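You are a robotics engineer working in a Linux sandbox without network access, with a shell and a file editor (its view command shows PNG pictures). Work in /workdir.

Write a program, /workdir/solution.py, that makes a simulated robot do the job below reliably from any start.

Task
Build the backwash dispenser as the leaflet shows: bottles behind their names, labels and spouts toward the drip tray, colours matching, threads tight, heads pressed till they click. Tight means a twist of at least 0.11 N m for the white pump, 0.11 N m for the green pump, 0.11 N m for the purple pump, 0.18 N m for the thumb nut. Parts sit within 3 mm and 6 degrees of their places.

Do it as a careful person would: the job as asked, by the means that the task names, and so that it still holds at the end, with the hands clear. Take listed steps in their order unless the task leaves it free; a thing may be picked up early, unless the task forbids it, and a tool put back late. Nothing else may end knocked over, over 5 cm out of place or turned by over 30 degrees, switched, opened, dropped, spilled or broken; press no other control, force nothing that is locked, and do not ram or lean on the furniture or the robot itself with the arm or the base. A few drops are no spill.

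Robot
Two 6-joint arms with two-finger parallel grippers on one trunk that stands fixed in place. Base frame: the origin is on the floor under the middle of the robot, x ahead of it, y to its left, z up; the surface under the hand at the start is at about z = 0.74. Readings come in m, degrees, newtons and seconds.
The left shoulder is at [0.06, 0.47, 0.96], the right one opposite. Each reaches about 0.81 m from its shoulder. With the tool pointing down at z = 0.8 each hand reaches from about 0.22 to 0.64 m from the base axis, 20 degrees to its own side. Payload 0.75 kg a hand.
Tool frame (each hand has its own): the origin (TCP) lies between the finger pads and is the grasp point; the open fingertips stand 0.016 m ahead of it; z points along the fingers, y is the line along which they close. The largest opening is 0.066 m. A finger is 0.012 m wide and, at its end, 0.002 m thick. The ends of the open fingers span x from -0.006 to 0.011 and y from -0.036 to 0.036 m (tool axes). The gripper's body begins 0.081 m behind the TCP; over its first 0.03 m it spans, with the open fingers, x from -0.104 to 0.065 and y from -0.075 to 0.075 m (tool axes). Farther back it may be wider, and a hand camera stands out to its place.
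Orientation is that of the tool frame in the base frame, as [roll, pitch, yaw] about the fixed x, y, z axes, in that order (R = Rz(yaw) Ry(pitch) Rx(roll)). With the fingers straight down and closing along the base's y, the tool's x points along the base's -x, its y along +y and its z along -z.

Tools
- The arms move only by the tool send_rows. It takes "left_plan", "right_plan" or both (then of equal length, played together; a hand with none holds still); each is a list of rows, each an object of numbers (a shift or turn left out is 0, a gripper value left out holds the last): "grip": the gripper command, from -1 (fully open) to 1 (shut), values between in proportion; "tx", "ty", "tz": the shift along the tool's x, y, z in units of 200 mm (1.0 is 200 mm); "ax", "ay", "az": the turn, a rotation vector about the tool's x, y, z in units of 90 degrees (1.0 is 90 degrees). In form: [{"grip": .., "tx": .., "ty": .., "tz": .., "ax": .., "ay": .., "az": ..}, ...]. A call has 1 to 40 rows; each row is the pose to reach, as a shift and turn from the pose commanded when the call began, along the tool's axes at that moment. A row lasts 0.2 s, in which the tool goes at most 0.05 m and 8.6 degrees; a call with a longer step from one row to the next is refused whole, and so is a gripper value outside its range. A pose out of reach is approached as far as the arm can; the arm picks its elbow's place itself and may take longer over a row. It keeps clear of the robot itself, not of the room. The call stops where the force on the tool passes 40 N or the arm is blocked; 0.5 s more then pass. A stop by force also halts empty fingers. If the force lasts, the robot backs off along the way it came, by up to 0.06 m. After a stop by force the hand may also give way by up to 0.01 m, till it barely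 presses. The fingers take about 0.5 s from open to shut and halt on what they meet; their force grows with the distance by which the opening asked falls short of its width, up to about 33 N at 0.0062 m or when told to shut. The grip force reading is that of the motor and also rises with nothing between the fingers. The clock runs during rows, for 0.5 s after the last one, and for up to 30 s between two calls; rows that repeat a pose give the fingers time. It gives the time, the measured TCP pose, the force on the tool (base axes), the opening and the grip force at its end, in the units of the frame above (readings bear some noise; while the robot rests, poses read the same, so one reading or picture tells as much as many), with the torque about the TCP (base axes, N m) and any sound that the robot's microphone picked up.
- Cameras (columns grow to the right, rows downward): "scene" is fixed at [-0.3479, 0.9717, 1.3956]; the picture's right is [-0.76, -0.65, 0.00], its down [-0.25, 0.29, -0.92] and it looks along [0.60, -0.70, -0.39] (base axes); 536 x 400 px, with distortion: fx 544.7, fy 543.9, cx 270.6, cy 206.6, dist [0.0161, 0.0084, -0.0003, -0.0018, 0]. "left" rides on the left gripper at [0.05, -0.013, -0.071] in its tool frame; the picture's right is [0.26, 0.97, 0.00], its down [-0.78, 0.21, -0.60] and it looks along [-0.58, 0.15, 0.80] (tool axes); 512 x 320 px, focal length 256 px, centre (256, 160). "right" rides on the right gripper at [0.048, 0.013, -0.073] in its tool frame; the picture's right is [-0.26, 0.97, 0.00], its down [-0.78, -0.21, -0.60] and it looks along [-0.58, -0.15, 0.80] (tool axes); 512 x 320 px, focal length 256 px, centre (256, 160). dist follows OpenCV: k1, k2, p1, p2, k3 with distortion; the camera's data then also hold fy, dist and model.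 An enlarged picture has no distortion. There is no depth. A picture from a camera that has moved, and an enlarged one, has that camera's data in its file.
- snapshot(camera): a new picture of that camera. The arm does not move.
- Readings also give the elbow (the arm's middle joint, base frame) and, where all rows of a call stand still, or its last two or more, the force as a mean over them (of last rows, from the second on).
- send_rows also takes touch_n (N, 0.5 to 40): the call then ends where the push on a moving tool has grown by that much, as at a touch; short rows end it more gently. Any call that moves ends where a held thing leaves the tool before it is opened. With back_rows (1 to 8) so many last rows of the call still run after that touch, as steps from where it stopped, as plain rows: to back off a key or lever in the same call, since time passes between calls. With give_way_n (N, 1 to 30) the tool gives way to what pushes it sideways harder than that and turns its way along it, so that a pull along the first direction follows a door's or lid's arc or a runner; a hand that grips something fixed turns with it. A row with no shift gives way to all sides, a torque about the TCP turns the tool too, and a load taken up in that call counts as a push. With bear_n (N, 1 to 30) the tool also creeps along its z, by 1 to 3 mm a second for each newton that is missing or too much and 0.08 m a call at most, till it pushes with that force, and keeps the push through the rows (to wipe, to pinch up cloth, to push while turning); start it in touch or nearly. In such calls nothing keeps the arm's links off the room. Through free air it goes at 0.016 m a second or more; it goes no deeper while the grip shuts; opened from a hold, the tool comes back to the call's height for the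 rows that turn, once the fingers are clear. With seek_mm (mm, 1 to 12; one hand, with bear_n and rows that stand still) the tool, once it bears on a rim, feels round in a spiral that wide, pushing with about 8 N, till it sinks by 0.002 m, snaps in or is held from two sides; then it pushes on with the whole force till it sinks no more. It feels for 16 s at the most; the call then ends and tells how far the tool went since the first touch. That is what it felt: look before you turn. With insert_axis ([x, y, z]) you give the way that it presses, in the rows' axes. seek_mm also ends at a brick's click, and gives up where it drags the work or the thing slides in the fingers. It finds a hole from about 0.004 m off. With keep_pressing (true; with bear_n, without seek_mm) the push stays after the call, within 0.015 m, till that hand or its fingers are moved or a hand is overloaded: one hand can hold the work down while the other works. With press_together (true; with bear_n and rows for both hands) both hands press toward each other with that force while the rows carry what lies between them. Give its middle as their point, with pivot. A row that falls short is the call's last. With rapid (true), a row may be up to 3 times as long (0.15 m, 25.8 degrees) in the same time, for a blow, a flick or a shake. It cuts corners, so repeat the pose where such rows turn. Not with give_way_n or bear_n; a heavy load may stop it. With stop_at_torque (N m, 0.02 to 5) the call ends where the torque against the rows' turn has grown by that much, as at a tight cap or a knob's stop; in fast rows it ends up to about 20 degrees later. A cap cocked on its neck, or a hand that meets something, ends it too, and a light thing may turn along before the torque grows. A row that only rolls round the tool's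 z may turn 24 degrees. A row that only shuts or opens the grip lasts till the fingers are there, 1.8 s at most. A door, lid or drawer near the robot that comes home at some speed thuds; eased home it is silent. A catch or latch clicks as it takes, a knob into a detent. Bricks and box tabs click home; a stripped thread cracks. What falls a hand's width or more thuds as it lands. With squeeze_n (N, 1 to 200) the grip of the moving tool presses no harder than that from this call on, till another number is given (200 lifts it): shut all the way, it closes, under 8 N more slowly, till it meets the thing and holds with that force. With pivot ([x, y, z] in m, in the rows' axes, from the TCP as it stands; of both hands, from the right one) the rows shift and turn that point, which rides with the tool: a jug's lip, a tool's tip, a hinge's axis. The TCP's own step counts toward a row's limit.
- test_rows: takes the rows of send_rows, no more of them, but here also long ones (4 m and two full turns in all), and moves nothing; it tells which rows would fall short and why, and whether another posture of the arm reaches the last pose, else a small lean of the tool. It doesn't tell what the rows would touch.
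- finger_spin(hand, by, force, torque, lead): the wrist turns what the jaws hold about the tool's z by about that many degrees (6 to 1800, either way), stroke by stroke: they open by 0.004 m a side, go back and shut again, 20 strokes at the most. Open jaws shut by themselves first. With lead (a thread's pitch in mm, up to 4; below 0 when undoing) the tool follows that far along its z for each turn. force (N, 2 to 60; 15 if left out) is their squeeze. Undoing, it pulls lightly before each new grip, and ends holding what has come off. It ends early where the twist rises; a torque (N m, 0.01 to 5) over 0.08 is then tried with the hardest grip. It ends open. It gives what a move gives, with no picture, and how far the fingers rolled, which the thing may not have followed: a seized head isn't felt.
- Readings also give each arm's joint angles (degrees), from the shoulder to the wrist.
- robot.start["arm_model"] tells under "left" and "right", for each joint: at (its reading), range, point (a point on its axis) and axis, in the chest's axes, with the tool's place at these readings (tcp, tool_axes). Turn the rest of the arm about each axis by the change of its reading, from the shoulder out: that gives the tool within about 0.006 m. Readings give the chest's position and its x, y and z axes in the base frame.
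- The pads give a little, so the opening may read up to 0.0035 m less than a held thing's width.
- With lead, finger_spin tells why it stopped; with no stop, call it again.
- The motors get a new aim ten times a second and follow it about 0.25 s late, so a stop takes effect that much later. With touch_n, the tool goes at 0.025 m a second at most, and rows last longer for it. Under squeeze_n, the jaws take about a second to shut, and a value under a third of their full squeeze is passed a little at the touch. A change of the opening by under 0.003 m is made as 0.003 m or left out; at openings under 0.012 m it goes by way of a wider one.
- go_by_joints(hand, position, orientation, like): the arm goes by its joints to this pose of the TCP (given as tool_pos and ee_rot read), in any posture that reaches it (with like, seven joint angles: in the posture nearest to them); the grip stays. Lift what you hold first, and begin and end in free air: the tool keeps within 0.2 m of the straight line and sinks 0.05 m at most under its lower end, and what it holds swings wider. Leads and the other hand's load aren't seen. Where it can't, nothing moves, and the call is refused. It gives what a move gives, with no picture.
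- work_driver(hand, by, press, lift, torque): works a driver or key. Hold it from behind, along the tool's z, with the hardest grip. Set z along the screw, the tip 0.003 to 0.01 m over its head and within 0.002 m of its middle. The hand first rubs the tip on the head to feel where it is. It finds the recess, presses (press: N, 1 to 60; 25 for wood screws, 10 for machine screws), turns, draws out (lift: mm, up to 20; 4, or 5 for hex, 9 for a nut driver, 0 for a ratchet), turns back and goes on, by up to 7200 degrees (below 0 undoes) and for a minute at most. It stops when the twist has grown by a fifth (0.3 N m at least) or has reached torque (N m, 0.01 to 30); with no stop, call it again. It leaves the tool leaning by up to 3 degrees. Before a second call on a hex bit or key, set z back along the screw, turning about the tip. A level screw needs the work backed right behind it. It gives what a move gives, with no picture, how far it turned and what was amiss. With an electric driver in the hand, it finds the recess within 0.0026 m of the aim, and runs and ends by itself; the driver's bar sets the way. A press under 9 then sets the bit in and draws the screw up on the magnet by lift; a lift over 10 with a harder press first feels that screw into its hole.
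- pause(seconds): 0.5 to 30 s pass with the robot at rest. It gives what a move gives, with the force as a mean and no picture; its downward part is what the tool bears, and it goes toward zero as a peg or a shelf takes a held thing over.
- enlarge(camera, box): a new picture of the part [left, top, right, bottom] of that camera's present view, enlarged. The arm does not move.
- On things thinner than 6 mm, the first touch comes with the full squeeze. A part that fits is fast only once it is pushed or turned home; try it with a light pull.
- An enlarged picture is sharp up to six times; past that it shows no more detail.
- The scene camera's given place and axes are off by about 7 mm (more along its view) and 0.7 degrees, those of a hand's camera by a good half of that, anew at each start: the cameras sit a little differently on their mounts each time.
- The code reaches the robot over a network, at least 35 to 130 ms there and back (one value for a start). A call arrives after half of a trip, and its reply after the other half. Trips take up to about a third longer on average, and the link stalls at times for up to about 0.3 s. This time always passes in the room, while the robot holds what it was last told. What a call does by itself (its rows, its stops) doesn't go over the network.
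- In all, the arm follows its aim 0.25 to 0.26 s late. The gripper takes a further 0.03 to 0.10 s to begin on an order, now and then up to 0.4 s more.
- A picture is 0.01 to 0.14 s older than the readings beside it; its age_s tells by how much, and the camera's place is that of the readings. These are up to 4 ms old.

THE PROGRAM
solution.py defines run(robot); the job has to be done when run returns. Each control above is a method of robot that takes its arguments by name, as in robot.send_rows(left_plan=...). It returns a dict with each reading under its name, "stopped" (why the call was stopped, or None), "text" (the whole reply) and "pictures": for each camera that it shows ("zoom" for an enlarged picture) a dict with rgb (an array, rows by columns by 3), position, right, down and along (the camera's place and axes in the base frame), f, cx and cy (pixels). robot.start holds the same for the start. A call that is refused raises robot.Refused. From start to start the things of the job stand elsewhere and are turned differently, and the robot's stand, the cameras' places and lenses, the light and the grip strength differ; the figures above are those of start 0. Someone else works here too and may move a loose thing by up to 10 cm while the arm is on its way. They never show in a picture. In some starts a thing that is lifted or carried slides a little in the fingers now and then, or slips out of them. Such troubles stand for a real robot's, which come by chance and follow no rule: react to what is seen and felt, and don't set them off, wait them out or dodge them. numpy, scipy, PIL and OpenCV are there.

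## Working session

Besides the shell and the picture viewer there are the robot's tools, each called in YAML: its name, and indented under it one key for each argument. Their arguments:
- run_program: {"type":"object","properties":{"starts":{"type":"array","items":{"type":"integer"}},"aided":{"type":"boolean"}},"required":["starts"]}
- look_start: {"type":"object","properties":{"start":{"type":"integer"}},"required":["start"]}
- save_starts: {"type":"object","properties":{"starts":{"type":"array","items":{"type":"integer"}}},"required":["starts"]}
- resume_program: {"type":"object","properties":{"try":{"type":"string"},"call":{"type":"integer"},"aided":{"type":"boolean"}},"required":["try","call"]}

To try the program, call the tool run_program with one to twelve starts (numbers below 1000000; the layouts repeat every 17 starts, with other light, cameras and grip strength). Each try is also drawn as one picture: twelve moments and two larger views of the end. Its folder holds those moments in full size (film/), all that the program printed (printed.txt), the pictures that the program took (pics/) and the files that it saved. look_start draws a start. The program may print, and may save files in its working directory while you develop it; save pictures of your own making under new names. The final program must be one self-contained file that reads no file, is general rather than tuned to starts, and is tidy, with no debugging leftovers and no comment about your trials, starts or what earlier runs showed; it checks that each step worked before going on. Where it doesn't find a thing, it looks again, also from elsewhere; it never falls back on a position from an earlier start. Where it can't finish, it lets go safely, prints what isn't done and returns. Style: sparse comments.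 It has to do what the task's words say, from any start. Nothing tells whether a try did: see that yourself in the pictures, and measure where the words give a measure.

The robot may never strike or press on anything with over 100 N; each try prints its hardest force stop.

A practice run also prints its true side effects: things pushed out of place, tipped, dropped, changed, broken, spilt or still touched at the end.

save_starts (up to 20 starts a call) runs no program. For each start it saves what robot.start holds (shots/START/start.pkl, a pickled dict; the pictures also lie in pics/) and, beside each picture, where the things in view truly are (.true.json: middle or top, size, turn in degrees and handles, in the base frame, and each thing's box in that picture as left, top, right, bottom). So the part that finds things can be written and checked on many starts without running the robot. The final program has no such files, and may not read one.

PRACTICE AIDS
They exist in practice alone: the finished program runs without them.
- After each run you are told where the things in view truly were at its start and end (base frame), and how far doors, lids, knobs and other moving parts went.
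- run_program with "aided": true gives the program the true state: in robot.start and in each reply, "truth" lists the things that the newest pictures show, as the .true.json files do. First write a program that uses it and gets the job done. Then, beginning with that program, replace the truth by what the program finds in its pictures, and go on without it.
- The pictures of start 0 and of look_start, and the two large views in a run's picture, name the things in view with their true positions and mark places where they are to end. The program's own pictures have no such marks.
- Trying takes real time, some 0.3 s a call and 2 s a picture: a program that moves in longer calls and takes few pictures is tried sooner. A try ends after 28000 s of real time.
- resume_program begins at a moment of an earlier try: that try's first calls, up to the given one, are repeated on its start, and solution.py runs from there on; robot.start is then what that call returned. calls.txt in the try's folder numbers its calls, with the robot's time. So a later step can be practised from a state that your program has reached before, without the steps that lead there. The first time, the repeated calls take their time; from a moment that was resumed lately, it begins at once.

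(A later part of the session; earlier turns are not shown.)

```bash
cd /workdir && ls && wc -l src/*.py && cat tools/build.sh && cat exp/drops.py exp/full.py
```

```text
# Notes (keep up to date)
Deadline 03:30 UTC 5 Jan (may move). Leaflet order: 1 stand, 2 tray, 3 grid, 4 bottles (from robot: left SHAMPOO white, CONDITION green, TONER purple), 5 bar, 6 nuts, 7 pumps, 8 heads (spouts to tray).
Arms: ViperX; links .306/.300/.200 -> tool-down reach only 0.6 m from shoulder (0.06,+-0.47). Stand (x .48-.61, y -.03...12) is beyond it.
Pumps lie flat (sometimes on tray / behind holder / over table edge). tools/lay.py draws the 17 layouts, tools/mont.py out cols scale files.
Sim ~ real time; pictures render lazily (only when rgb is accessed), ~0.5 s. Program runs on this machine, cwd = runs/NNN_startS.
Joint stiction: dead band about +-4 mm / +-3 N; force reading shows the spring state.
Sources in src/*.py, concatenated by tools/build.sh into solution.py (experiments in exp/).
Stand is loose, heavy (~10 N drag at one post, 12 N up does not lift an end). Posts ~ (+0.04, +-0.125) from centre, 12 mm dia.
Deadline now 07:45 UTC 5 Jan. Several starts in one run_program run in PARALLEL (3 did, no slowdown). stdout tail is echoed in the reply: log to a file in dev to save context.
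runs/005_start{2,5,9}/p*.pkl = close-up pictures (dict rgb,position,right,down,along,f,cx,cy,truth,read) for measuring geometry. src/base0.py = throw-away experiment lib (fk/ik verified).
exp
pics
runs
shots
solution.py
src
start0
states
tmp
tools
   135 src/a_math.py
   167 src/b_shape.py
   101 src/base0.py
   185 src/c_models.py
   304 src/d_fit.py
   309 src/e_arm.py
   315 src/f_plan.py
   173 src/g_world.py
   283 src/h_find.py
   221 src/i_hands.py
   219 src/j_clear.py
   228 src/k_fit.py
   172 src/l_job.py
  2812 total
#!/bin/bash
# build.sh            -> final solution.py
# build.sh x.py ...   -> sources + dev harness + experiment files
cd /workdir
if [ $# = 0 ]; then cat src/[a-z]_*.py | grep -v 'self.note = ' > solution.py; else cat src/[a-z]_*.py exp/dev.py "$@" > solution.py; fi
python -c "import ast;ast.parse(open('solution.py').read())" && wc -l solution.py
# practice only: lets chosen parts go in mid-carry, to test the recovery
D.most = 24; D.dropping = None; D.rng = np.random.default_rng(START())
D.drops = list(D.rng.choice(['tray', 'grid', 'bottle', 'bottle', 'bar', 'nut', 'pump', 'head', 'head'], 5, replace=False))
_travel = Bearings.travel
def travel(w, arm, q, *a):
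    if arm.held and arm.held.kind in D.drops and norm(arm.pose(q)[:3, 3] - arm.hand.p) > 0.1 and norm((arm.load_at(q) - w.place(arm.held)[:3, 3])[:2]) < 0.03:
        D.drops.remove(arm.held.kind); D.dropping = arm
    try: return _travel(w, arm, q, *a)
    finally: D.dropping = None
Bearings.travel = travel
_send = Arm.send
def send(arm, poses, gap=None, **o):
    if D.dropping is not arm: return _send(arm, poses, gap, **o)
    D.dropping = None; k = max(1, int(len(poses) * D.rng.uniform(0.15, 0.85)))
    _send(arm, poses[:k]); log('PRINT DROP', arm.held, ps(arm.held.T)); _send(arm, poses[k:k + 3], min(arm.gap + 12, WIDEST)); _send(arm, [arm.command], 0)
    raise Trouble(f'the {arm.held} slipped out')
Arm.send = send
import builtins
def print(*a):
    log('PRINT', *a)
    if sys.exc_info()[0] and issubclass(sys.exc_info()[0], Trouble):
        log(' < '.join(f.name for f in traceback.extract_tb(sys.exc_info()[2])[::-1] if f.name != 'g'))
        D.troubles += 1
        if D.troubles > D.most: raise RuntimeError('too many troubles')
D.troubles, D.most = 0, 7
_persist = Job.persist
def persist(self, step, *a):
    name = getattr(step, '__name__', '')
    r = _persist(self, step, *a)
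    log('STEP', name, a if a and isinstance(a[0], Part) else '', r, a and isinstance(a[0], Part) and truth_of(a[0]), 'clock', self.link.reading['clock'], 'real %.0f' % (time.time() - D.t0)); checkpoint(self)
    return r
Job.persist = persist
@guarded
def run(robot):
    D.w = Job(robot); D.w.build()
```

```bash
cd /workdir && cat src/a_math.py src/e_arm.py
```

```text
"""Builds the backwash dispenser with two arms, guided by the hand cameras."""
import functools
import itertools

import cv2
import numpy as np
from scipy import ndimage
from scipy.optimize import least_squares
from scipy.spatial import ConvexHull
from scipy.spatial.transform import Rotation

MM = 0.001
DEG = np.pi / 180
TABLE = 0.74
EX, EY, EZ = np.eye(3)


# ---------------------------------------------------------------- poses

def rot(v):
    return cv2.Rodrigues(np.asarray(v, float))[0]


def rvec(R):
    v = np.array([R[2, 1] - R[1, 2], R[0, 2] - R[2, 0], R[1, 0] - R[0, 1]]) / 2
    s, c = np.sqrt(v @ v), (R[0, 0] + R[1, 1] + R[2, 2] - 1) / 2
    if s < 1e-6:
        return v if c > 0 else Rotation.from_matrix(R[:3, :3]).as_rotvec()
    return v * np.arctan2(s, c) / s


def norm(v):
    return np.linalg.norm(v, axis=-1)


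def unit(v):
    v = np.asarray(v, float)
    return v / (norm(v)[..., None] + 1e-12)


def frame(R=None, p=(0, 0, 0)):
    T = np.eye(4)
    if R is not None:
        T[:3, :3] = R[:3, :3]
    T[:3, 3] = p
    return T


def shift(x=0.0, y=0.0, z=0.0):
    return frame(None, (x, y, z))


def turn(axis, degrees):
    return frame(rot(np.asarray(axis, float) * degrees * DEG))


def flat(x, y, z, yaw):
    return frame(turn(EZ, yaw), (x, y, z))


def inv(T):
    return frame(T[:3, :3].T, -T[:3, :3].T @ T[:3, 3])


def apply(T, X):
    return np.asarray(X, float) @ T[:3, :3].T + T[:3, 3]


def twist(T):
    return np.r_[T[:3, 3], rvec(T)]


def untwist(d):
    return frame(rot(d[3:]), d[:3])


def wrap(a, period=360):
    return (a + period / 2) % period - period / 2


def heading(v):
    return np.arctan2(v[1], v[0]) / DEG


def yaw_of(T):
    return heading(T[:2, 0])


def angle(a, b):
    return np.arccos(np.clip(unit(a) @ unit(b), -1, 1)) / DEG


def align(a, b):
    """The smallest rotation that takes direction a to b."""
    axis = np.cross(a, b)
    if norm(axis) < 1e-9:
        axis = np.cross(a, EX if abs(unit(a)[0]) < 0.9 else EY)
    return turn(unit(axis), angle(a, b))


def about(point, T):
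    return shift(*point) @ T @ shift(*-np.asarray(point))


def between(A, B, s):
    R = A[:3, :3] @ rot(s * rvec(A[:3, :3].T @ B[:3, :3]))
    return frame(R, A[:3, 3] + s * (B[:3, 3] - A[:3, 3]))


def glide(A, B, s):
    """The pose a share of the way along the level arc from A to B."""
    a = yaw_of(B @ inv(A))
    chord = apply(turn(EZ, (s - 1) * a / 2), (B - A)[:3, 3]) * s * np.sinc(s * a / 360) / np.sinc(a / 360)
    return frame(turn(EZ, s * a) @ A, A[:3, 3] + chord)


def steps(A, B, mm, degrees):
    d = twist(inv(A) @ B)
    n = int(max(norm(d[:3]) / (mm * MM), norm(d[3:]) / (degrees * DEG))) + 1
    return [between(A, B, k / n) for k in range(1, n)] + [B]


def margins(mm, degrees):
    return np.r_[np.ones(3) * mm * MM, np.ones(3) * degrees * DEG]


def spread(mm, degrees):
    """A pose covariance from standard deviations."""
    return np.diag(margins(mm, degrees) ** 2)


def reframe(T):
    """Maps a small motion given in the axes of T to the axes that T is given in."""
    return np.kron(np.eye(2), T[:3, :3])



# ---------------------------------------------------------------- arms

UPPER, ELBOW_SET, FOREARM, HAND = 0.3, 0.06, 0.3, 0.2
FLANGE = np.array([[0, 0, 1.0], [0, 1, 0], [-1, 0, 0]])
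DOWN = frame(np.diag([-1.0, 1, -1]))
PLAY = np.array([0.3, 0.7, 0.33, 0.07, 0.13, 0.22])     # degrees by which friction holds each joint back
SAG = np.array([0, -0.8, 0.35, 0, -0.55, 0])            # degrees by which weight does
STIFF = np.array([200, 220, 200, 200, 200, 20]) * DEG ** 2      # J per square degree
WIDEST = 66


class Trouble(Exception):
    pass


def pointing(azimuth, tilt, roll=0.0):
    return turn(EZ, azimuth) @ turn(EY, -tilt) @ DOWN @ turn(EZ, roll)


def strain(Q):
    """How awkward postures are; infinite where the arm should not go."""
    waist, shoulder, elbow, roll, bend, spin = np.moveaxis(Q, -1, 0)
    ok = ((abs(waist) < 85) & (shoulder > -50) & (shoulder < 67) & (elbow > 33) & (elbow < 150)
          & (abs(roll) < 171) & (bend > 9) & (bend < 122) & (abs(spin) < 171))
    excess = [(shoulder - 55) / 7, (62 - elbow) / 14, (elbow - 130) / 12, (abs(roll) - 140) / 16,
              (30 - bend) / 9, (bend - 105) / 9, (abs(spin) - 145) / 13]
    return np.where(ok, (np.maximum(excess, 0) ** 2).sum(0), np.inf)


class Arm:
    def __init__(self, link, name):
        self.link, self.name, self.side = link, name, 1 if name == 'left' else -1
        self.shoulder = np.array([0.06, 0.47 * self.side, 0]) + link.reading['chest position']
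        self.errors = np.zeros(9)
        self.fix = np.zeros(6)
        self.hand = Node(np.eye(4))
        self.fingers, self.pinch = Node(np.eye(4), self.hand), Node(np.eye(4), self.hand)
        self.held, self.origin, self.width, self.casts, self.astray = None, None, 0, [], False
        self.update()
        start = link.robot.start['pictures'][name]
        axes = Rotation.from_matrix(np.c_[start['right'], start['down'], start['along']]).as_matrix()
        self.camera = Node(inv(self.read) @ frame(axes, start['position']), self.hand)
        self.body = Node(np.eye(4), self.hand, hand_shape(None, self.side), self.camera)
        self.rest_here()
        self.map_view(Picture(start, self.camera))

    def __repr__(self):
        return self.name

    @property
    def load(self):
        return self.pinch.rel @ self.held.rel

    @property
    def empty(self):
        return self.gap < self.width / 2

    def fk(self, q):
        A = turn(EZ, q[0]) @ turn(EY, q[1])
        F = shift(*self.shoulder) @ A @ shift(ELBOW_SET, 0, UPPER) @ turn(EY, q[2] - 90) @ shift(FOREARM)
        return F @ turn(EX, q[3]) @ turn(EY, q[4]) @ turn(EX, q[5]) @ frame(FLANGE, (HAND, 0, 0))

    def ik(self, T):
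        w = T[..., :3, 3] - HAND * T[..., :3, 2] - self.shoulder
        upper, d = np.hypot(UPPER, ELBOW_SET), norm(w)
        waist, rise = np.arctan2(w[..., 1], w[..., 0]), np.arcsin(w[..., 2] / d)
        lift = np.arccos(np.clip((upper ** 2 + d * d - FOREARM ** 2) / (2 * upper * d), -1, 1))
        pitch = np.arccos(np.clip((FOREARM ** 2 + d * d - upper ** 2) / (2 * FOREARM * d), -1, 1)) - rise
        shoulder = np.arctan2(UPPER, ELBOW_SET) - rise - lift
        x, y, z = np.moveaxis(T[..., :3, :3] @ FLANGE.T, (-2, -1), (0, 1))
        x, y = x * np.cos(waist) + y * np.sin(waist), y * np.cos(waist) - x * np.sin(waist)
        x, z = x * np.cos(pitch) - z * np.sin(pitch), z * np.cos(pitch) + x * np.sin(pitch)
        return np.stack([waist, shoulder, pitch - shoulder + np.pi / 2, np.arctan2(y[0], -z[0]),
                         np.arccos(np.clip(x[0], -1, 1)), np.arctan2(x[1], x[2])], -1) / DEG

    def offsets(self, q, errors=None):
        """How far the joints truly are from their readings."""
        e = self.errors if errors is None else errors
        a = np.moveaxis(q, -1, 0) * DEG
        pitch = a[1] + a[2] - np.pi / 2
        droop = np.cos(pitch) * np.cos(a[4]) * np.cos(a[3]) - np.sin(pitch) * np.sin(a[4])
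        return e[:6] + np.stack([0 * pitch, e[6] * (np.sin(a[1] + 0.2) - 0.6), e[7] * (np.cos(pitch) - 0.85),
                                 -e[8] * np.cos(pitch) * np.sin(a[4]) * np.sin(a[3]), e[8] * droop, 0 * pitch], -1)

    def pose(self, q):
        T = self.fk(q + self.offsets(q))
        return frame(rot(self.fix[3:]) @ T[:3, :3], T[:3, 3] + self.fix[:3])

    def joints(self, T):
        """The joint readings at which the hand truly is at T."""
        T = np.array(T)
        T[..., :3, :3] = rot(-self.fix[3:]) @ T[..., :3, :3]
        T[..., :3, 3] -= self.fix[:3]
        q = self.ik(T)
        return q - self.offsets(q - self.offsets(q))

    def load_at(self, q):
        return apply(self.pose(q) @ self.load, self.held.shape.middle)

    def bearing(self, q, X, slack):
        """The posture like q that has the load at X, tilted by at most some degrees."""
        T = self.pose(q) @ self.load
        T = turn(unit(np.cross(T[:3, 2], EZ)), max(angle(T[:3, 2], EZ) - slack, 0)) @ T
        return self.joints(shift(*X - apply(T, self.held.shape.middle)) @ T @ inv(self.load))

    def model(self):
        return self.fk(self.q + self.offsets(self.q))

    def trust_sight(self):
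        T, M = self.hand.rel, self.model()
        self.fix = np.r_[T[:3, 3] - M[:3, 3], rvec(T[:3, :3] @ M[:3, :3].T)]

    def trust_joints(self):
        self.fix = np.zeros(6)
        self.update()

    def update(self):
        def get(key):
            return np.array(self.link.reading[f'{self.name}_{key}'], float)
        self.read = frame(Rotation.from_euler('xyz', get('ee_rot'), degrees=True).as_matrix(), get('tool_pos'))
        self.q = self.ik(self.read)
        self.flipped = get('joint angles')[5] < 0
        self.gap, self.force, self.torque = get('finger_gap') / MM, get('contact_force'), get('wrist_torque')
        self.hand.rel = self.pose(self.q)
        self.fingers.shape = finger_shape(round(float(self.gap)), 0.8)

    def rest_here(self):
        self.command, self.bias, self.taut = self.fk(self.q + SAG), SAG.copy(), np.zeros(6)

    def rebase(self):
        """Puts what the bias has learnt down to an error in the reckoned command, which adds up from row to row."""
        self.command, self.bias = self.fk(self.ik(self.command) + SAG - self.bias), SAG.copy()

    def send(self, poses, gap=None, **options):
        """Plays commanded poses; gives the reason if the robot stopped short."""
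        poses = [T for A, B in zip([self.command] + poses, poses) for T in steps(A, B, 48, 8.3)]
        for i in range(0, len(poses), 40):
            rows = [dict(zip(('tx', 'ty', 'tz', 'ax', 'ay', 'az'),
                             (twist(inv(self.command) @ T) / np.repeat([0.2, np.pi / 2], 3)).round(7).tolist()))
                    for T in poses[i:i + 40]]
            if gap is not None:
                rows[0]['grip'] = float(np.clip(1 - 2 * gap / WIDEST, -1, 1))
            reply = self.link.call('send_rows', **{self.name + '_plan': rows}, **options)
            stopped = reply['stopped']
            self.command = poses[i:i + 40][-1]
            if not stopped and 'out of reach' in reply['text']:
                stopped, self.astray = 'out of reach', True
            if stopped:
                self.rest_here()
            if self.held and gap is None and self.empty:
                raise Trouble(f'the {self.held} slipped out')
            if stopped:
                return stopped

    def grip(self, gap, squeeze=200, rows=1):
        self.send([self.command] * rows, gap, squeeze_n=squeeze)

    def follow(self, way, speed=1.0, free=True, rest=0, **options):
        """Goes through joint readings, leading each joint by what friction and weight take off it."""
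        aims, last = [self.ik(self.command)], self.q
        learning = min(0.4 + np.abs(way[-1] - last).max() / 15, 1)
        for q in way:
            self.taut = np.clip(self.taut + (q - last) / 0.12, -1, 1)
            aims.append(q + self.bias + self.taut * PLAY)
            last = q
        aims = np.array(aims)
        s = np.linspace(0, len(way), 4 * len(way) + int(np.abs(np.diff(aims, axis=0)).sum() / 3) + 1)

        def at(s):
            return [self.fk(q) for q in np.array([np.interp(s, range(len(aims)), a) for a in aims.T]).T]
        fine = at(s)
        d = np.array([twist(inv(A) @ B) for A, B in zip(fine, fine[1:])])
        time = np.r_[0, np.cumsum(np.maximum(norm(d[:, :3]) / 0.04, norm(d[:, 3:]) / (7.5 * DEG)))]
        n = int(time[-1] / speed) + 1
        pace = np.r_[0.35, 0.7, np.ones(n - 2), 0.7, 0.35] if n > 3 else np.ones(n)
        poses = at(np.interp(np.cumsum(pace) / pace.sum() * time[-1], time, s))
        stopped = self.send(poses[:-1] + [fine[-1]] * (1 + rest), **options)
        if free and not stopped:
            self.bias += learning * (np.clip(aims[-1] - self.q - self.taut * PLAY, -4, 4) - self.bias)
        return stopped

    def relax(self):
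        """Takes the strain off whatever the hand holds."""
        self.bias, self.taut = SAG.copy(), np.zeros(6)
        self.follow([self.q], 0.3, free=False)

    def slide(self, T, speed=0.25, via=(), **options):
        way = self.joints([S for A, B in zip([self.hand.T, *via], [*via, T]) for S in steps(A, B, 8, 4)])
        if np.abs(np.diff(np.vstack([self.q, way]), axis=0)).max() > 45 or way[:, 2].min() < 20:
            raise Trouble(f'the {self.name} arm cannot get there')
        stopped = self.follow(way, speed, **options)
        self.rebase()
        return stopped

    def miss(self, T, point):
        """What takes the hand to T: the shift of a point of it and a turn, in the room's axes."""
        H = self.hand.T
        return np.r_[apply(T, point) - apply(H, point), rvec(T[:3, :3] @ H[:3, :3].T)]

    def jacobian(self, point):
        return np.array([self.miss(self.pose(self.q + 0.01 * d), point) / 0.01 for d in np.eye(6)]).T

    def edge(self, T, scale, point):
        """One short step toward T that spares joints which would first have to take up their play."""
        miss, J, best = self.miss(T, point) / scale, self.jacobian(point) / scale[:, None], None
        for use in itertools.product((0, 1), repeat=3):
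            use = np.r_[use, 1, 1, 1]
            A = J * use
            step = np.linalg.solve(A.T @ A + 0.02 * np.eye(6), A.T @ miss)
            doubt = use * (0.05 + 0.15 * PLAY * (1 - self.taut * np.sign(step)))
            cost = ((miss - A @ step) ** 2).sum() + ((J * doubt) ** 2).sum()
            if best is None or cost < best[0]:
                best = cost, step
        return self.follow([self.q + best[1]])

    def settle(self, T, scale, point=(0, 0, 0), tries=5):
        for _ in range(tries):
            if np.abs(self.miss(T, point) / scale).max() < 1 or self.edge(T, scale, point):
                break
        return np.abs(self.miss(T, point) / scale).max() < 1

    def sink(self, T, scale, point, step=3 * MM, patience=4):
        """Lowers the hand to T in short steps, keeping it right over T; tells whether nothing held it up."""
        lowest, stalled, bias = np.inf, 0, self.bias.copy()
        while stalled <= patience:
            miss = self.miss(T, point)
            height = -miss[2]
            if height < 0.8 * MM:
                return True
            stalled += 1
            if height < lowest - 0.3 * step:
                lowest, stalled, bias = height, 0, self.bias.copy()
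            down = step if np.abs(miss / scale)[:2].max() < 1.5 else 0.4 * step
            if self.edge(shift(z=max(height - down, -MM)) @ T, scale, point):
                break
        self.bias = bias
        return False

    def wiggle(self, T, point, force, radius=0.0, yaw=0.0, rows=36):
        """Presses straight down while the hand spirals round the upright through T, and comes back to it."""
        J, scale, miss = self.jacobian(point), margins(0.3, (1.5, 1.5, 0.2)), self.miss(T, point) * (1, 1, 0, 1, 1, 1)
        steer = np.linalg.pinv(J / scale[:, None] * (1, 0, 1, 1, 1, 1), 1e-3) / scale
        poses, last = [], self.q
        for k in range(1, rows + 1):
            reach = radius * MM * np.interp(k / rows, (0, 0.85, 1), (0.2, 1, 0))
            d = reach * np.cos(0.7 * k), reach * np.sin(0.7 * k), 0, 0, 0, yaw * DEG * np.sin(k * 4 * np.pi / rows)
            q = self.q + steer @ (miss + d) - J[2] * force * min(k / 3, 1) / STIFF
            self.taut, last = np.clip(self.taut + (q - last) / 0.12, -1, 1), q
            poses.append(self.fk(q + self.bias + self.taut * PLAY))
        return self.send(poses)

    def reset(self, q):
        """Goes by the joints, so that the wrist is bent the usual way and the command is within reach."""
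        T = self.fk(q)
        like = np.insert(q * (-self.side, 1, 1, -self.side, 1, -self.side), 2, 0)
        self.link.call('go_by_joints', hand=self.name, position=T[:3, 3].tolist(), like=like.tolist(),
                       orientation=Rotation.from_matrix(T[:3, :3]).as_euler('xyz', degrees=True).tolist())
        self.astray = False
        self.rest_here()

    def map_view(self, wide):
        u = np.mgrid[4:wide.size[0]:8, 4:wide.size[1]:8].transpose(1, 2, 0)
        X = self.camera.p + 0.3 * wide.rays(u.reshape(-1, 2))
        free = ~hidden(self.camera.p, X, [self.fingers], grow=1.5 * MM).reshape(u.shape[:2])
        self.view = free & wide.inside(u, 10), wide.f / 8, wide.centre / 8

    def sees(self, c):
        """Whether points, given in the camera's axes, show in the picture past the open fingers."""
        free, f, centre = self.view
        u = np.clip(c[..., :2] / np.maximum(c[..., 2:], 1e-4) * f + centre, 0, np.array(free.shape) - 1).astype(int)
        return free[u[..., 0], u[..., 1]]

    def picture(self, box=None):
        if box is not None:
            reply = self.link.call('enlarge', camera=self.name, box=[int(v) for v in box])
            return Picture(reply['pictures']['zoom'], self.camera)
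        wide = Picture(self.link.call('snapshot', camera=self.name)['pictures'][self.name], self.camera)
        if self.casts:
            wide.classify(np.median(self.casts, axis=0))
        return wide

    def enlarge(self, wide, X, most=4.0):
        """A closer picture of the points X, in a list; none if they fill the wide one."""
        u = np.clip(wide.project(X), 0, wide.size)
        share = max((np.ptp(u, axis=0) / wide.size).max() + 0.06, 1 / most)
        if share > 0.75:
            return []
        half = share * wide.size / 2
        middle = np.clip((u.min(0) + u.max(0)) / 2, half, wide.size - half)
        return [self.picture([*middle - half, *middle + half])]


class Link:
    def __init__(self, robot):
        self.robot, self.reading, self.heard = robot, dict(robot.start), ''
        self.arms = [Arm(self, 'left'), Arm(self, 'right')]

    def call(self, name, **arguments):
        try:
            reply = getattr(self.robot, name)(**arguments)
        except self.robot.Refused as refusal:
            raise Trouble(f'{name} was refused: {refusal}')
        self.reading.update({key: value for key, value in reply.items() if key != 'pictures'})
        self.heard += str(reply.get('heard') or '')
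        for arm in self.arms:
            arm.update()
        return reply
```

```bash
cd /workdir && cat src/f_plan.py
```

```text
# ---------------------------------------------------------------- planning

PAD = 3.5       # mm from the TCP to the middle of the pads, along the tool's x
LET_GO = 9      # mm by which the fingers open to let go
TRUNK = 0.178, 0.95     # x and z of the robot's own crossbeam
MAKESHIFT = 2   # the cost of a grasp that only serves to fetch a pump


def pinch(point, R, depth):
    return shift(*np.array(point) * MM) @ R @ shift(-PAD * MM, 0, -depth * MM)


@functools.lru_cache
def grasps(kind):
    """Hand poses in the part's frame, the widths held, the openings to come with, and the costs."""
    out = []

    def around(z, width, depth, most, cost=0, spare=18):
        for azimuth, tilt in itertools.product(range(0, 360, 10), np.arange(-most, most + 1, 7.5)):
            out.append((pinch((0, 0, z), pointing(azimuth, tilt), depth), width, width + spare, cost))

    def across(z, width, depth, places, skews=(0,), cost=0):
        for y, azimuth, tilt, skew in itertools.product(both(places), (90, -90), range(-55, 56, 5), both(skews)):
            out.append((pinch((0, y, z), turn(EY, skew) @ pointing(azimuth, tilt), depth), width, width + 16,
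                        (y / 45) ** 2 + (skew / 7) ** 2 + cost))

    def endwise(y, z, width, depth, cost):
        for place, azimuth, tilt in itertools.product(pm(y), (0, 180), range(-50, 51, 5)):
            out.append((pinch((0, place, z), pointing(azimuth, tilt), depth), width, width + 16, cost))

    def both(values):
        return sorted({*values, *np.negative(values)})

    if kind == 'pump':
        around(11, 33.4, 8, 142.5, spare=14)
        for z, width in ((-13, 15), (-50, 5.4), (-70, 5.4), (-88, 5.4)):
            around(z, width, 12, 142.5, MAKESHIFT + abs(z) / 40, spare=14)
        for azimuth, side in itertools.product(range(0, 360, 5), (90, -90)):
            out.append((pinch((0, 0, 9.7), pointing(azimuth, 90, side), 24.5), 19.4, 32, MAKESHIFT))
    elif kind == 'holder':
        for y, z, side, tilt, roll in itertools.product(pm(90.6), (40, 50, 60), pm(1), range(40, 81, 5), (0, 180)):
            out.append((pinch((-12 * side, y, z), pointing(0, tilt * side, roll), 5), 7.4, 26, 0))
    elif kind == 'tray':
        across(13, 46, 10, (0, 25, 50, 75))
        across(16, 46, 11, (0, 25), cost=1.5)
        endwise(103.7, 12, 2.5, 11, 4)
    elif kind == 'grid':
        across(23, 14, 8, (35,))
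        endwise(35, 23, 24, 8, 1.5)
    elif kind == 'bar':
        across(4, 42, 6, (0, 35, 52), (0, 5, 10))
        across(5.8, 42, 13, (0, 35, 52), cost=1)
    elif kind == 'bottle':
        around(112, 24.6, 4, 75)
        for z, azimuth, tilt in itertools.product((45, 72), range(0, 360, 90), np.arange(-135, 136, 7.5)):
            out.append((pinch((0, 0, z), pointing(azimuth, tilt), 10), 52, WIDEST, 5))
    elif kind == 'nut':
        around(12, 27, 9, 60)
        around(9, 27, 11, 150, 6)
    else:
        around(13, 25.6, 8, 60)
        out = [(G, width, gap, 5 * G[0, 1] ** 4) for G, width, gap, _ in out]       # fingers clear of the spout
        around(6, 21.8, 11, 150, 6)
    return [np.array(column) for column in zip(*out)]


def tilt_of(T):
    return np.arccos(np.clip(T[..., 2, 2], -1, 1)) / DEG


class Space:
    """The things that a hand has to keep clear of."""

    def __init__(self, bodies, bounds, floor=TABLE):
        self.X = np.vstack([apply(b.T, b.shape.points) for b in bodies]).astype(np.float32)
        self.X = self.X[self.X[:, 2] > TABLE + 3 * MM]
        self.bounds, self.floor, self.known = bounds, floor, {}

    def room(self, shape, T, far=0.03):
        """The shape's distance from things and walls, and its height over the table, in mm."""
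        C = apply(T, shape.corners)
        lo, hi = C.min(0), C.max(0)
        X = self.X[self.X[:, 2] > lo[2] - far]
        X = (X[((X > lo - far) & (X < hi + far)).all(1)] - T[:3, 3]) @ T[:3, :3]
        X = X[((X > shape.lo - far) & (X < shape.hi + far)).all(1)]
        walls = lo[1] - self.bounds[0], self.bounds[1] - hi[1], max(lo[::2] - TRUNK)
        d = min(shape.distance(X).min() if len(X) else far, far, *walls)
        return d / MM, (lo[2] - self.floor) / MM

    def hand_room(self, arm, T, gap):
        key = (arm.side, gap, (T[:3] * 2000).round().astype(int).tobytes())
            things, table = self.room(hand_shape(gap, arm.side), T)
            self.known[key] = min(things, table + 3)

    def way_out(self, arm, T, gap, length=0.055):
        """The cost of the best straight way between T and free air, and its far end."""
        best = np.inf, None
        here = self.hand_room(arm, T, gap)
        for up in (0.0, 1.0, 5.0) if here > 1 else ():
            way = [shift(*unit(up * EZ - T[:3, 2]) * length * s) @ T for s in (0.15, 0.35, 0.65, 1)]
            cost = strain(arm.joints(way)).max() / 2 + 0.02 * up
            if cost < best[0]:
                room = min(here, *[self.hand_room(arm, W, gap) - 1.5 * i for i, W in enumerate(way)])
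                cost += (max(8 - room, 0) / 3.5) ** 2 + max(3.5 - room, 0) ** 2 if room > 1 else np.inf
                if cost < best[0]:
                    best = cost, way[-1]
                if room >= min(here, 8):
                    break
        return best

    def travel_room(self, arm, q, gap):
        T = arm.pose(q)
        room = np.array(self.room(hand_shape(gap, arm.side), T))
        return np.minimum(room, self.room(arm.held.shape, T @ arm.load)) if arm.held else room

    def ways(self, arm, goal):
        """Ever more roundabout ways to the goal."""
        def raised(q, height):
            T = arm.pose(q)
            inward = unit((arm.shoulder - T[:3, 3]) * (1, 1, 0))
            Q = arm.joints([shift(*height * EZ + back * inward) @ T for back in (0, 0.03, 0.06, 0.1, 0.15)])
            cost = strain(Q) + 0.3 * np.arange(5) + np.abs(Q - q).max(1) / 60
            return Q[cost.argmin()] if cost.min() < np.inf else q - (0, 110 * height, 0, 0, 0, 0)
        yield [goal]
        heights = np.array([arm.pose(q)[2, 3] for q in (arm.q, goal)])
        for height in (0.04, 0.08, 0.13, 0.2):
            yield [raised((arm.q + goal) / 2, height), goal]
            a, b = map(raised, (arm.q, goal), heights.max() + height - 0.04 - heights)
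            yield [a, b, goal]
            yield [a, raised((a + b) / 2, 0.06), b, goal]
        chance = np.random.default_rng(0)
        for _ in range(200):
            a, b = [raised(q, chance.uniform(0.02, 0.2)) + chance.normal(0, 3, 6) for q in (arm.q, goal)]
            middle = (a + b) / 2 + chance.normal(0, (10, 15, 15, 30, 25, 30))
            if strain(np.array([a, middle, b])).max() < np.inf:
                yield [a, middle, b, goal]

    def low_ways(self, arm, goal):
        """Ways that take a load round things and raise it only near the higher end, the lowest first."""
        A, B = arm.load_at(arm.q), arm.load_at(goal)
        aside, low, corners = unit(np.cross(B - A, EZ)), min(A[2], B[2]), []
        for s, d, z in itertools.product((0.15, 0.4, 0.65, 0.85, 1), np.arange(-4, 5) * 0.045, (0, 0.03)):
            C = np.r_[(A + s * (B - A) + d * aside)[:2], low + z]
            corners.append([C] + [np.r_[C[:2], B[2]]] * int(B[2] > C[2] + 0.02))

        def legs(corners):
            X = np.array([A, *corners, B])
            return norm(np.diff(X, axis=0)), (X[1:, 2] + X[:-1, 2]) / 2 - TABLE
        for X in sorted([[]] + corners, key=lambda X: legs(X)[0] @ legs(X)[1] ** 2 * (1 + 0.05 * len(X))):
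            shares = np.cumsum(legs(X)[0]) / (legs(X)[0].sum() + 1e-9)
            yield [arm.bearing(arm.q + s * (goal - arm.q), C, 180 if tilt_of(arm.held.T) > 25 else 10)
                   for s, C in zip(shares, X)] + [goal]

    def steadied(self, arm, way, slack):
        """The way, changed so that what the hand holds goes low and straight and tilts by at most some degrees."""
        X, out = np.array([arm.load_at(q) for q in [arm.q] + way]), [arm.q]
        X[:, 2] = np.minimum(X[:, 2], max(X[0, 2], X[-1, 2], TABLE + 0.25) + 0.01)
        for a, b, A, B in zip([arm.q] + way, way, X, X[1:]):
            shares = np.linspace(0, 1, 4 + int(np.abs(b - a).max() / 25))[1:]
            out += [arm.bearing(a + s * (b - a), A + s * (B - A), slack) for s in shares]
        Q = np.array(out[1:-1])
        sound = (Q > (-90, -55, 28, -175, 8, -175)).all() and (Q < (90, 69, 152, 175, 122, 175)).all()
        return out[1:-1] + way[-1:] if sound and np.abs(np.diff(out, axis=0)).max() < 70 else None

    def route(self, arm, goal, gap, edge):
        """Joint postures that lead to the goal through free air; loads go low, level and well in from the bench's edge."""
        poses = arm.pose(arm.q), arm.pose(goal)
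        ends = [(T[:3, 3], self.travel_room(arm, q, gap) - 2) for T, q in zip(poses, (arm.q, goal))]

        def inland(T):
            return edge(apply(T @ arm.load, arm.held.shape.middle)) if arm.held else 1

        def clear(a, b, wanted, margin):
            n = int(np.abs((b - a) / (1.5, 1.5, 2, 4, 4, 6)).max()) + 1
            for s in sorted(range(1, n + 1), key=lambda i: -(i & -i)):
                q = a + (b - a) * s / n
                T = arm.pose(q)
                need = np.min([room + norm(T[:3, 3] - p) / 0.125 * wanted for p, room in ends], axis=0)
                if inland(T) < margin or (self.travel_room(arm, q, gap) < np.minimum(need, wanted)).any():
                    return False
            return True
        slacks, margin = [180], min(0.13, *map(inland, poses)) - 0.02
        if arm.held and max(tilt_of(T @ arm.load) for T in poses) < 25:
            slacks = [10, 30] + [180] * (arm.held.kind != 'bottle')
        stages = [(self.low_ways, 16, margin), (self.ways, 25, margin), (self.ways, 8, margin), (self.ways, 8, -1)]
        for source, wanted, margin in stages[not arm.held:]:
            for plain in source(arm, goal):
                ways = [self.steadied(arm, plain, slack) for slack in slacks] if arm.held else []
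                for way in filter(None, ways + [plain] * (180 in slacks and source == self.ways)):
                    if all(clear(a, b, wanted, margin) for a, b in zip([arm.q] + way, way)):
                        return way
        raise Trouble(f'the {arm.name} arm finds no free way')


class Move:
    def __init__(self, cost, arm, grasp, width, gap, goal):
        self.cost, self.arm, self.grasp, self.width, self.gap, self.goal = cost, arm, grasp, width, gap, goal
        self.then = None


@functools.lru_cache
def usable_grasps(kind):
    def clear(G, width, gap, _):
        X = apply(inv(G), SHAPES[kind].points)
        return (hand_shape(int(gap), 1).distance(X).min() > 0.8 * MM
                and finger_shape(round(width + 4)).distance(X).min() > 0.5 * MM)
    ok = np.array([clear(*grasp) for grasp in zip(*grasps(kind))])
    return [column[ok] for column in grasps(kind)]


class Planner:
    """Chooses arms and grasps that take a part to one of its goal poses, by way of the table if need be."""

    def __init__(self, arms, part, space):
        self.arms, self.part, self.space = arms, part, space
        self.G, self.width, self.gap, self.cost = usable_grasps(part.kind)
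        for arm in arms:
            if arm.held is part:
                self.arms, self.G = [arm], inv(arm.load)[None]
                self.width, self.gap, self.cost = np.array([[arm.width], [arm.width + LET_GO], [0]])

    def reach(self, arm, poses, rise):
        """Cost of each grasp at each pose, and up to some height over it, for the arm alone."""
        if len(poses) > 40:
            return np.vstack([self.reach(arm, poses[i:i + 40], rise) for i in range(0, len(poses), 40)])
        H = np.array(poses)[:, None] @ self.G
        lean = 180 - tilt_of(H)
        cost = (lean / 50) ** 2 + (H[..., 2, 1] / 0.35) ** 2
        corners = np.array([(-97, 0, -84), (67, 0, -79), (0, 77, -73), (0, -77, -73)]) * MM
        ok = (lean < 95) & (np.abs(H[..., 2, 1]) < 0.65) & ((H[..., 2, :3] @ corners.T).min(-1) + H[..., 2, 3] > TABLE)
        ok &= H[..., 2, 3] + 0.0156 * H[..., 2, 2] - np.abs(H[..., 2, 1]) * self.gap * MM / 2 > TABLE
        if self.part.kind == 'pump' and tilt_of(poses[0]) < 30:
            ok &= (self.cost < MAKESHIFT) & (lean > 25)
        Q = arm.joints([shift(z=s * rise) @ H[ok] for s in (0, 0.5, 1)])
        cost[~ok] = np.inf
        cost[ok] += strain(Q).max(0) + np.where(np.ptp(Q, axis=0).max(1) < 70, 0, np.inf)
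        return cost

    def crowding(self, arm, pose, i, leaving=False):
        return self.space.way_out(arm, pose @ self.G[i], int(self.width[i] + LET_GO if leaving else self.gap[i]))[0]

    def table(self, starts, goals, rise):
        """Lower bounds on the cost, by arm, start, goal and grasp."""
        return np.array([self.reach(arm, starts, 0.04)[:, None] + self.reach(arm, goals, rise) + self.cost
                         for arm in self.arms])

    def easiest(self, poses, rise=0.04, extra=0.0):
        """The least cost of having the hand on the part in one of these poses, and the hand's body there."""
        bound = np.array([self.reach(arm, poses, rise) for arm in self.arms]) + self.cost + np.reshape(extra, (-1, 1))
        best = np.inf, None
        for k in np.argsort(bound, axis=None)[:1500]:
            a, g, i = np.unravel_index(k, bound.shape)
            if bound[a, g, i] >= best[0] - 0.2:
                break
            hand = Node(poses[g] @ self.G[i], None, hand_shape(int(self.gap[i]), self.arms[a].side))
            best = min(best, (bound[a, g, i] + self.crowding(self.arms[a], poses[g], i), hand), key=lambda b: b[0])
        return best

    def direct(self, start, goals, rise, limit=np.inf, extra=0.0):
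        bound = self.table([start], goals, rise)[:, 0] + np.reshape(extra, (-1, 1))
        best = None
        for k in np.argsort(bound, axis=None)[:3000]:
            a, g, i = np.unravel_index(k, bound.shape)
            cost = bound[a, g, i]
            if cost >= limit:
                break
            if tilt_of(start) < 25:
                cost += ((np.diff(self.arms[a].joints([start, goals[g]] @ self.G[i]), axis=0)[0, 3:] / (120, 120, 240)) ** 2).sum()
            if cost < limit:
                cost += self.crowding(self.arms[a], start, i)
            if cost < limit:
                cost += self.crowding(self.arms[a], goals[g], i, True)
            if cost < limit:
                best, limit = Move(cost, self.arms[a], self.G[i], self.width[i], int(self.gap[i]), goals[g]), cost - 0.2
        return best

    def along(self, way):
        """A grasp that serves all along a way."""
        best = None
        for arm in self.arms:
            bound = self.reach(arm, way, 0).max(0)
            bound[np.abs(np.diff(arm.joints(np.array(way)[:, None] @ self.G), axis=0)).max((0, 2)) > 60] = np.inf
            for i in np.argsort(bound):
                if bound[i] >= (best.cost if best else np.inf):
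                    break
                cost = bound[i] + max(self.crowding(arm, T, i) for T in way)
                if cost < (best.cost if best else np.inf):
                    best = Move(cost, arm, self.G[i], self.width[i], int(self.gap[i]), way[-1])
        return best

    def relay(self, start, stops, extra, goals, rise, limit=np.inf):
        """The first of two moves, to the best of the stops on the table."""
        drops = [shift(z=5 * MM * (self.part.kind == 'bar')) @ T for T in stops]
        at_stop = [np.array([self.reach(arm, poses, 0.04) for arm in self.arms]) for poses in (drops, stops)]
        ends = [np.array([self.reach(arm, poses, height).min(0) + self.cost for arm in self.arms])
                for poses, height in (([start], 0.04), (goals, rise))]
        for (a, arm), i in itertools.product(enumerate(self.arms), range(len(self.G))):
            if ends[0][a, i] < np.inf:
                ends[0][a, i] += self.crowding(arm, start, i)
        first, second = [(at + end[:, None]).min((0, 2)) for at, end in zip(at_stop, ends)]
        bound, best = first + second + extra, None
        for tried, k in enumerate(np.argsort(bound)[:150]):
            if bound[k] >= limit or (best and tried > 25):
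                break
            there = self.direct(start, [drops[k]], 0.04, limit - extra[k] - second[k])
            on = there and self.direct(stops[k], goals, rise, limit - extra[k] - there.cost)
            if on:
                best, best.then, best.goal = there, on, stops[k]
                best.cost += on.cost + extra[k]
                limit = best.cost - 0.2
        return best
```

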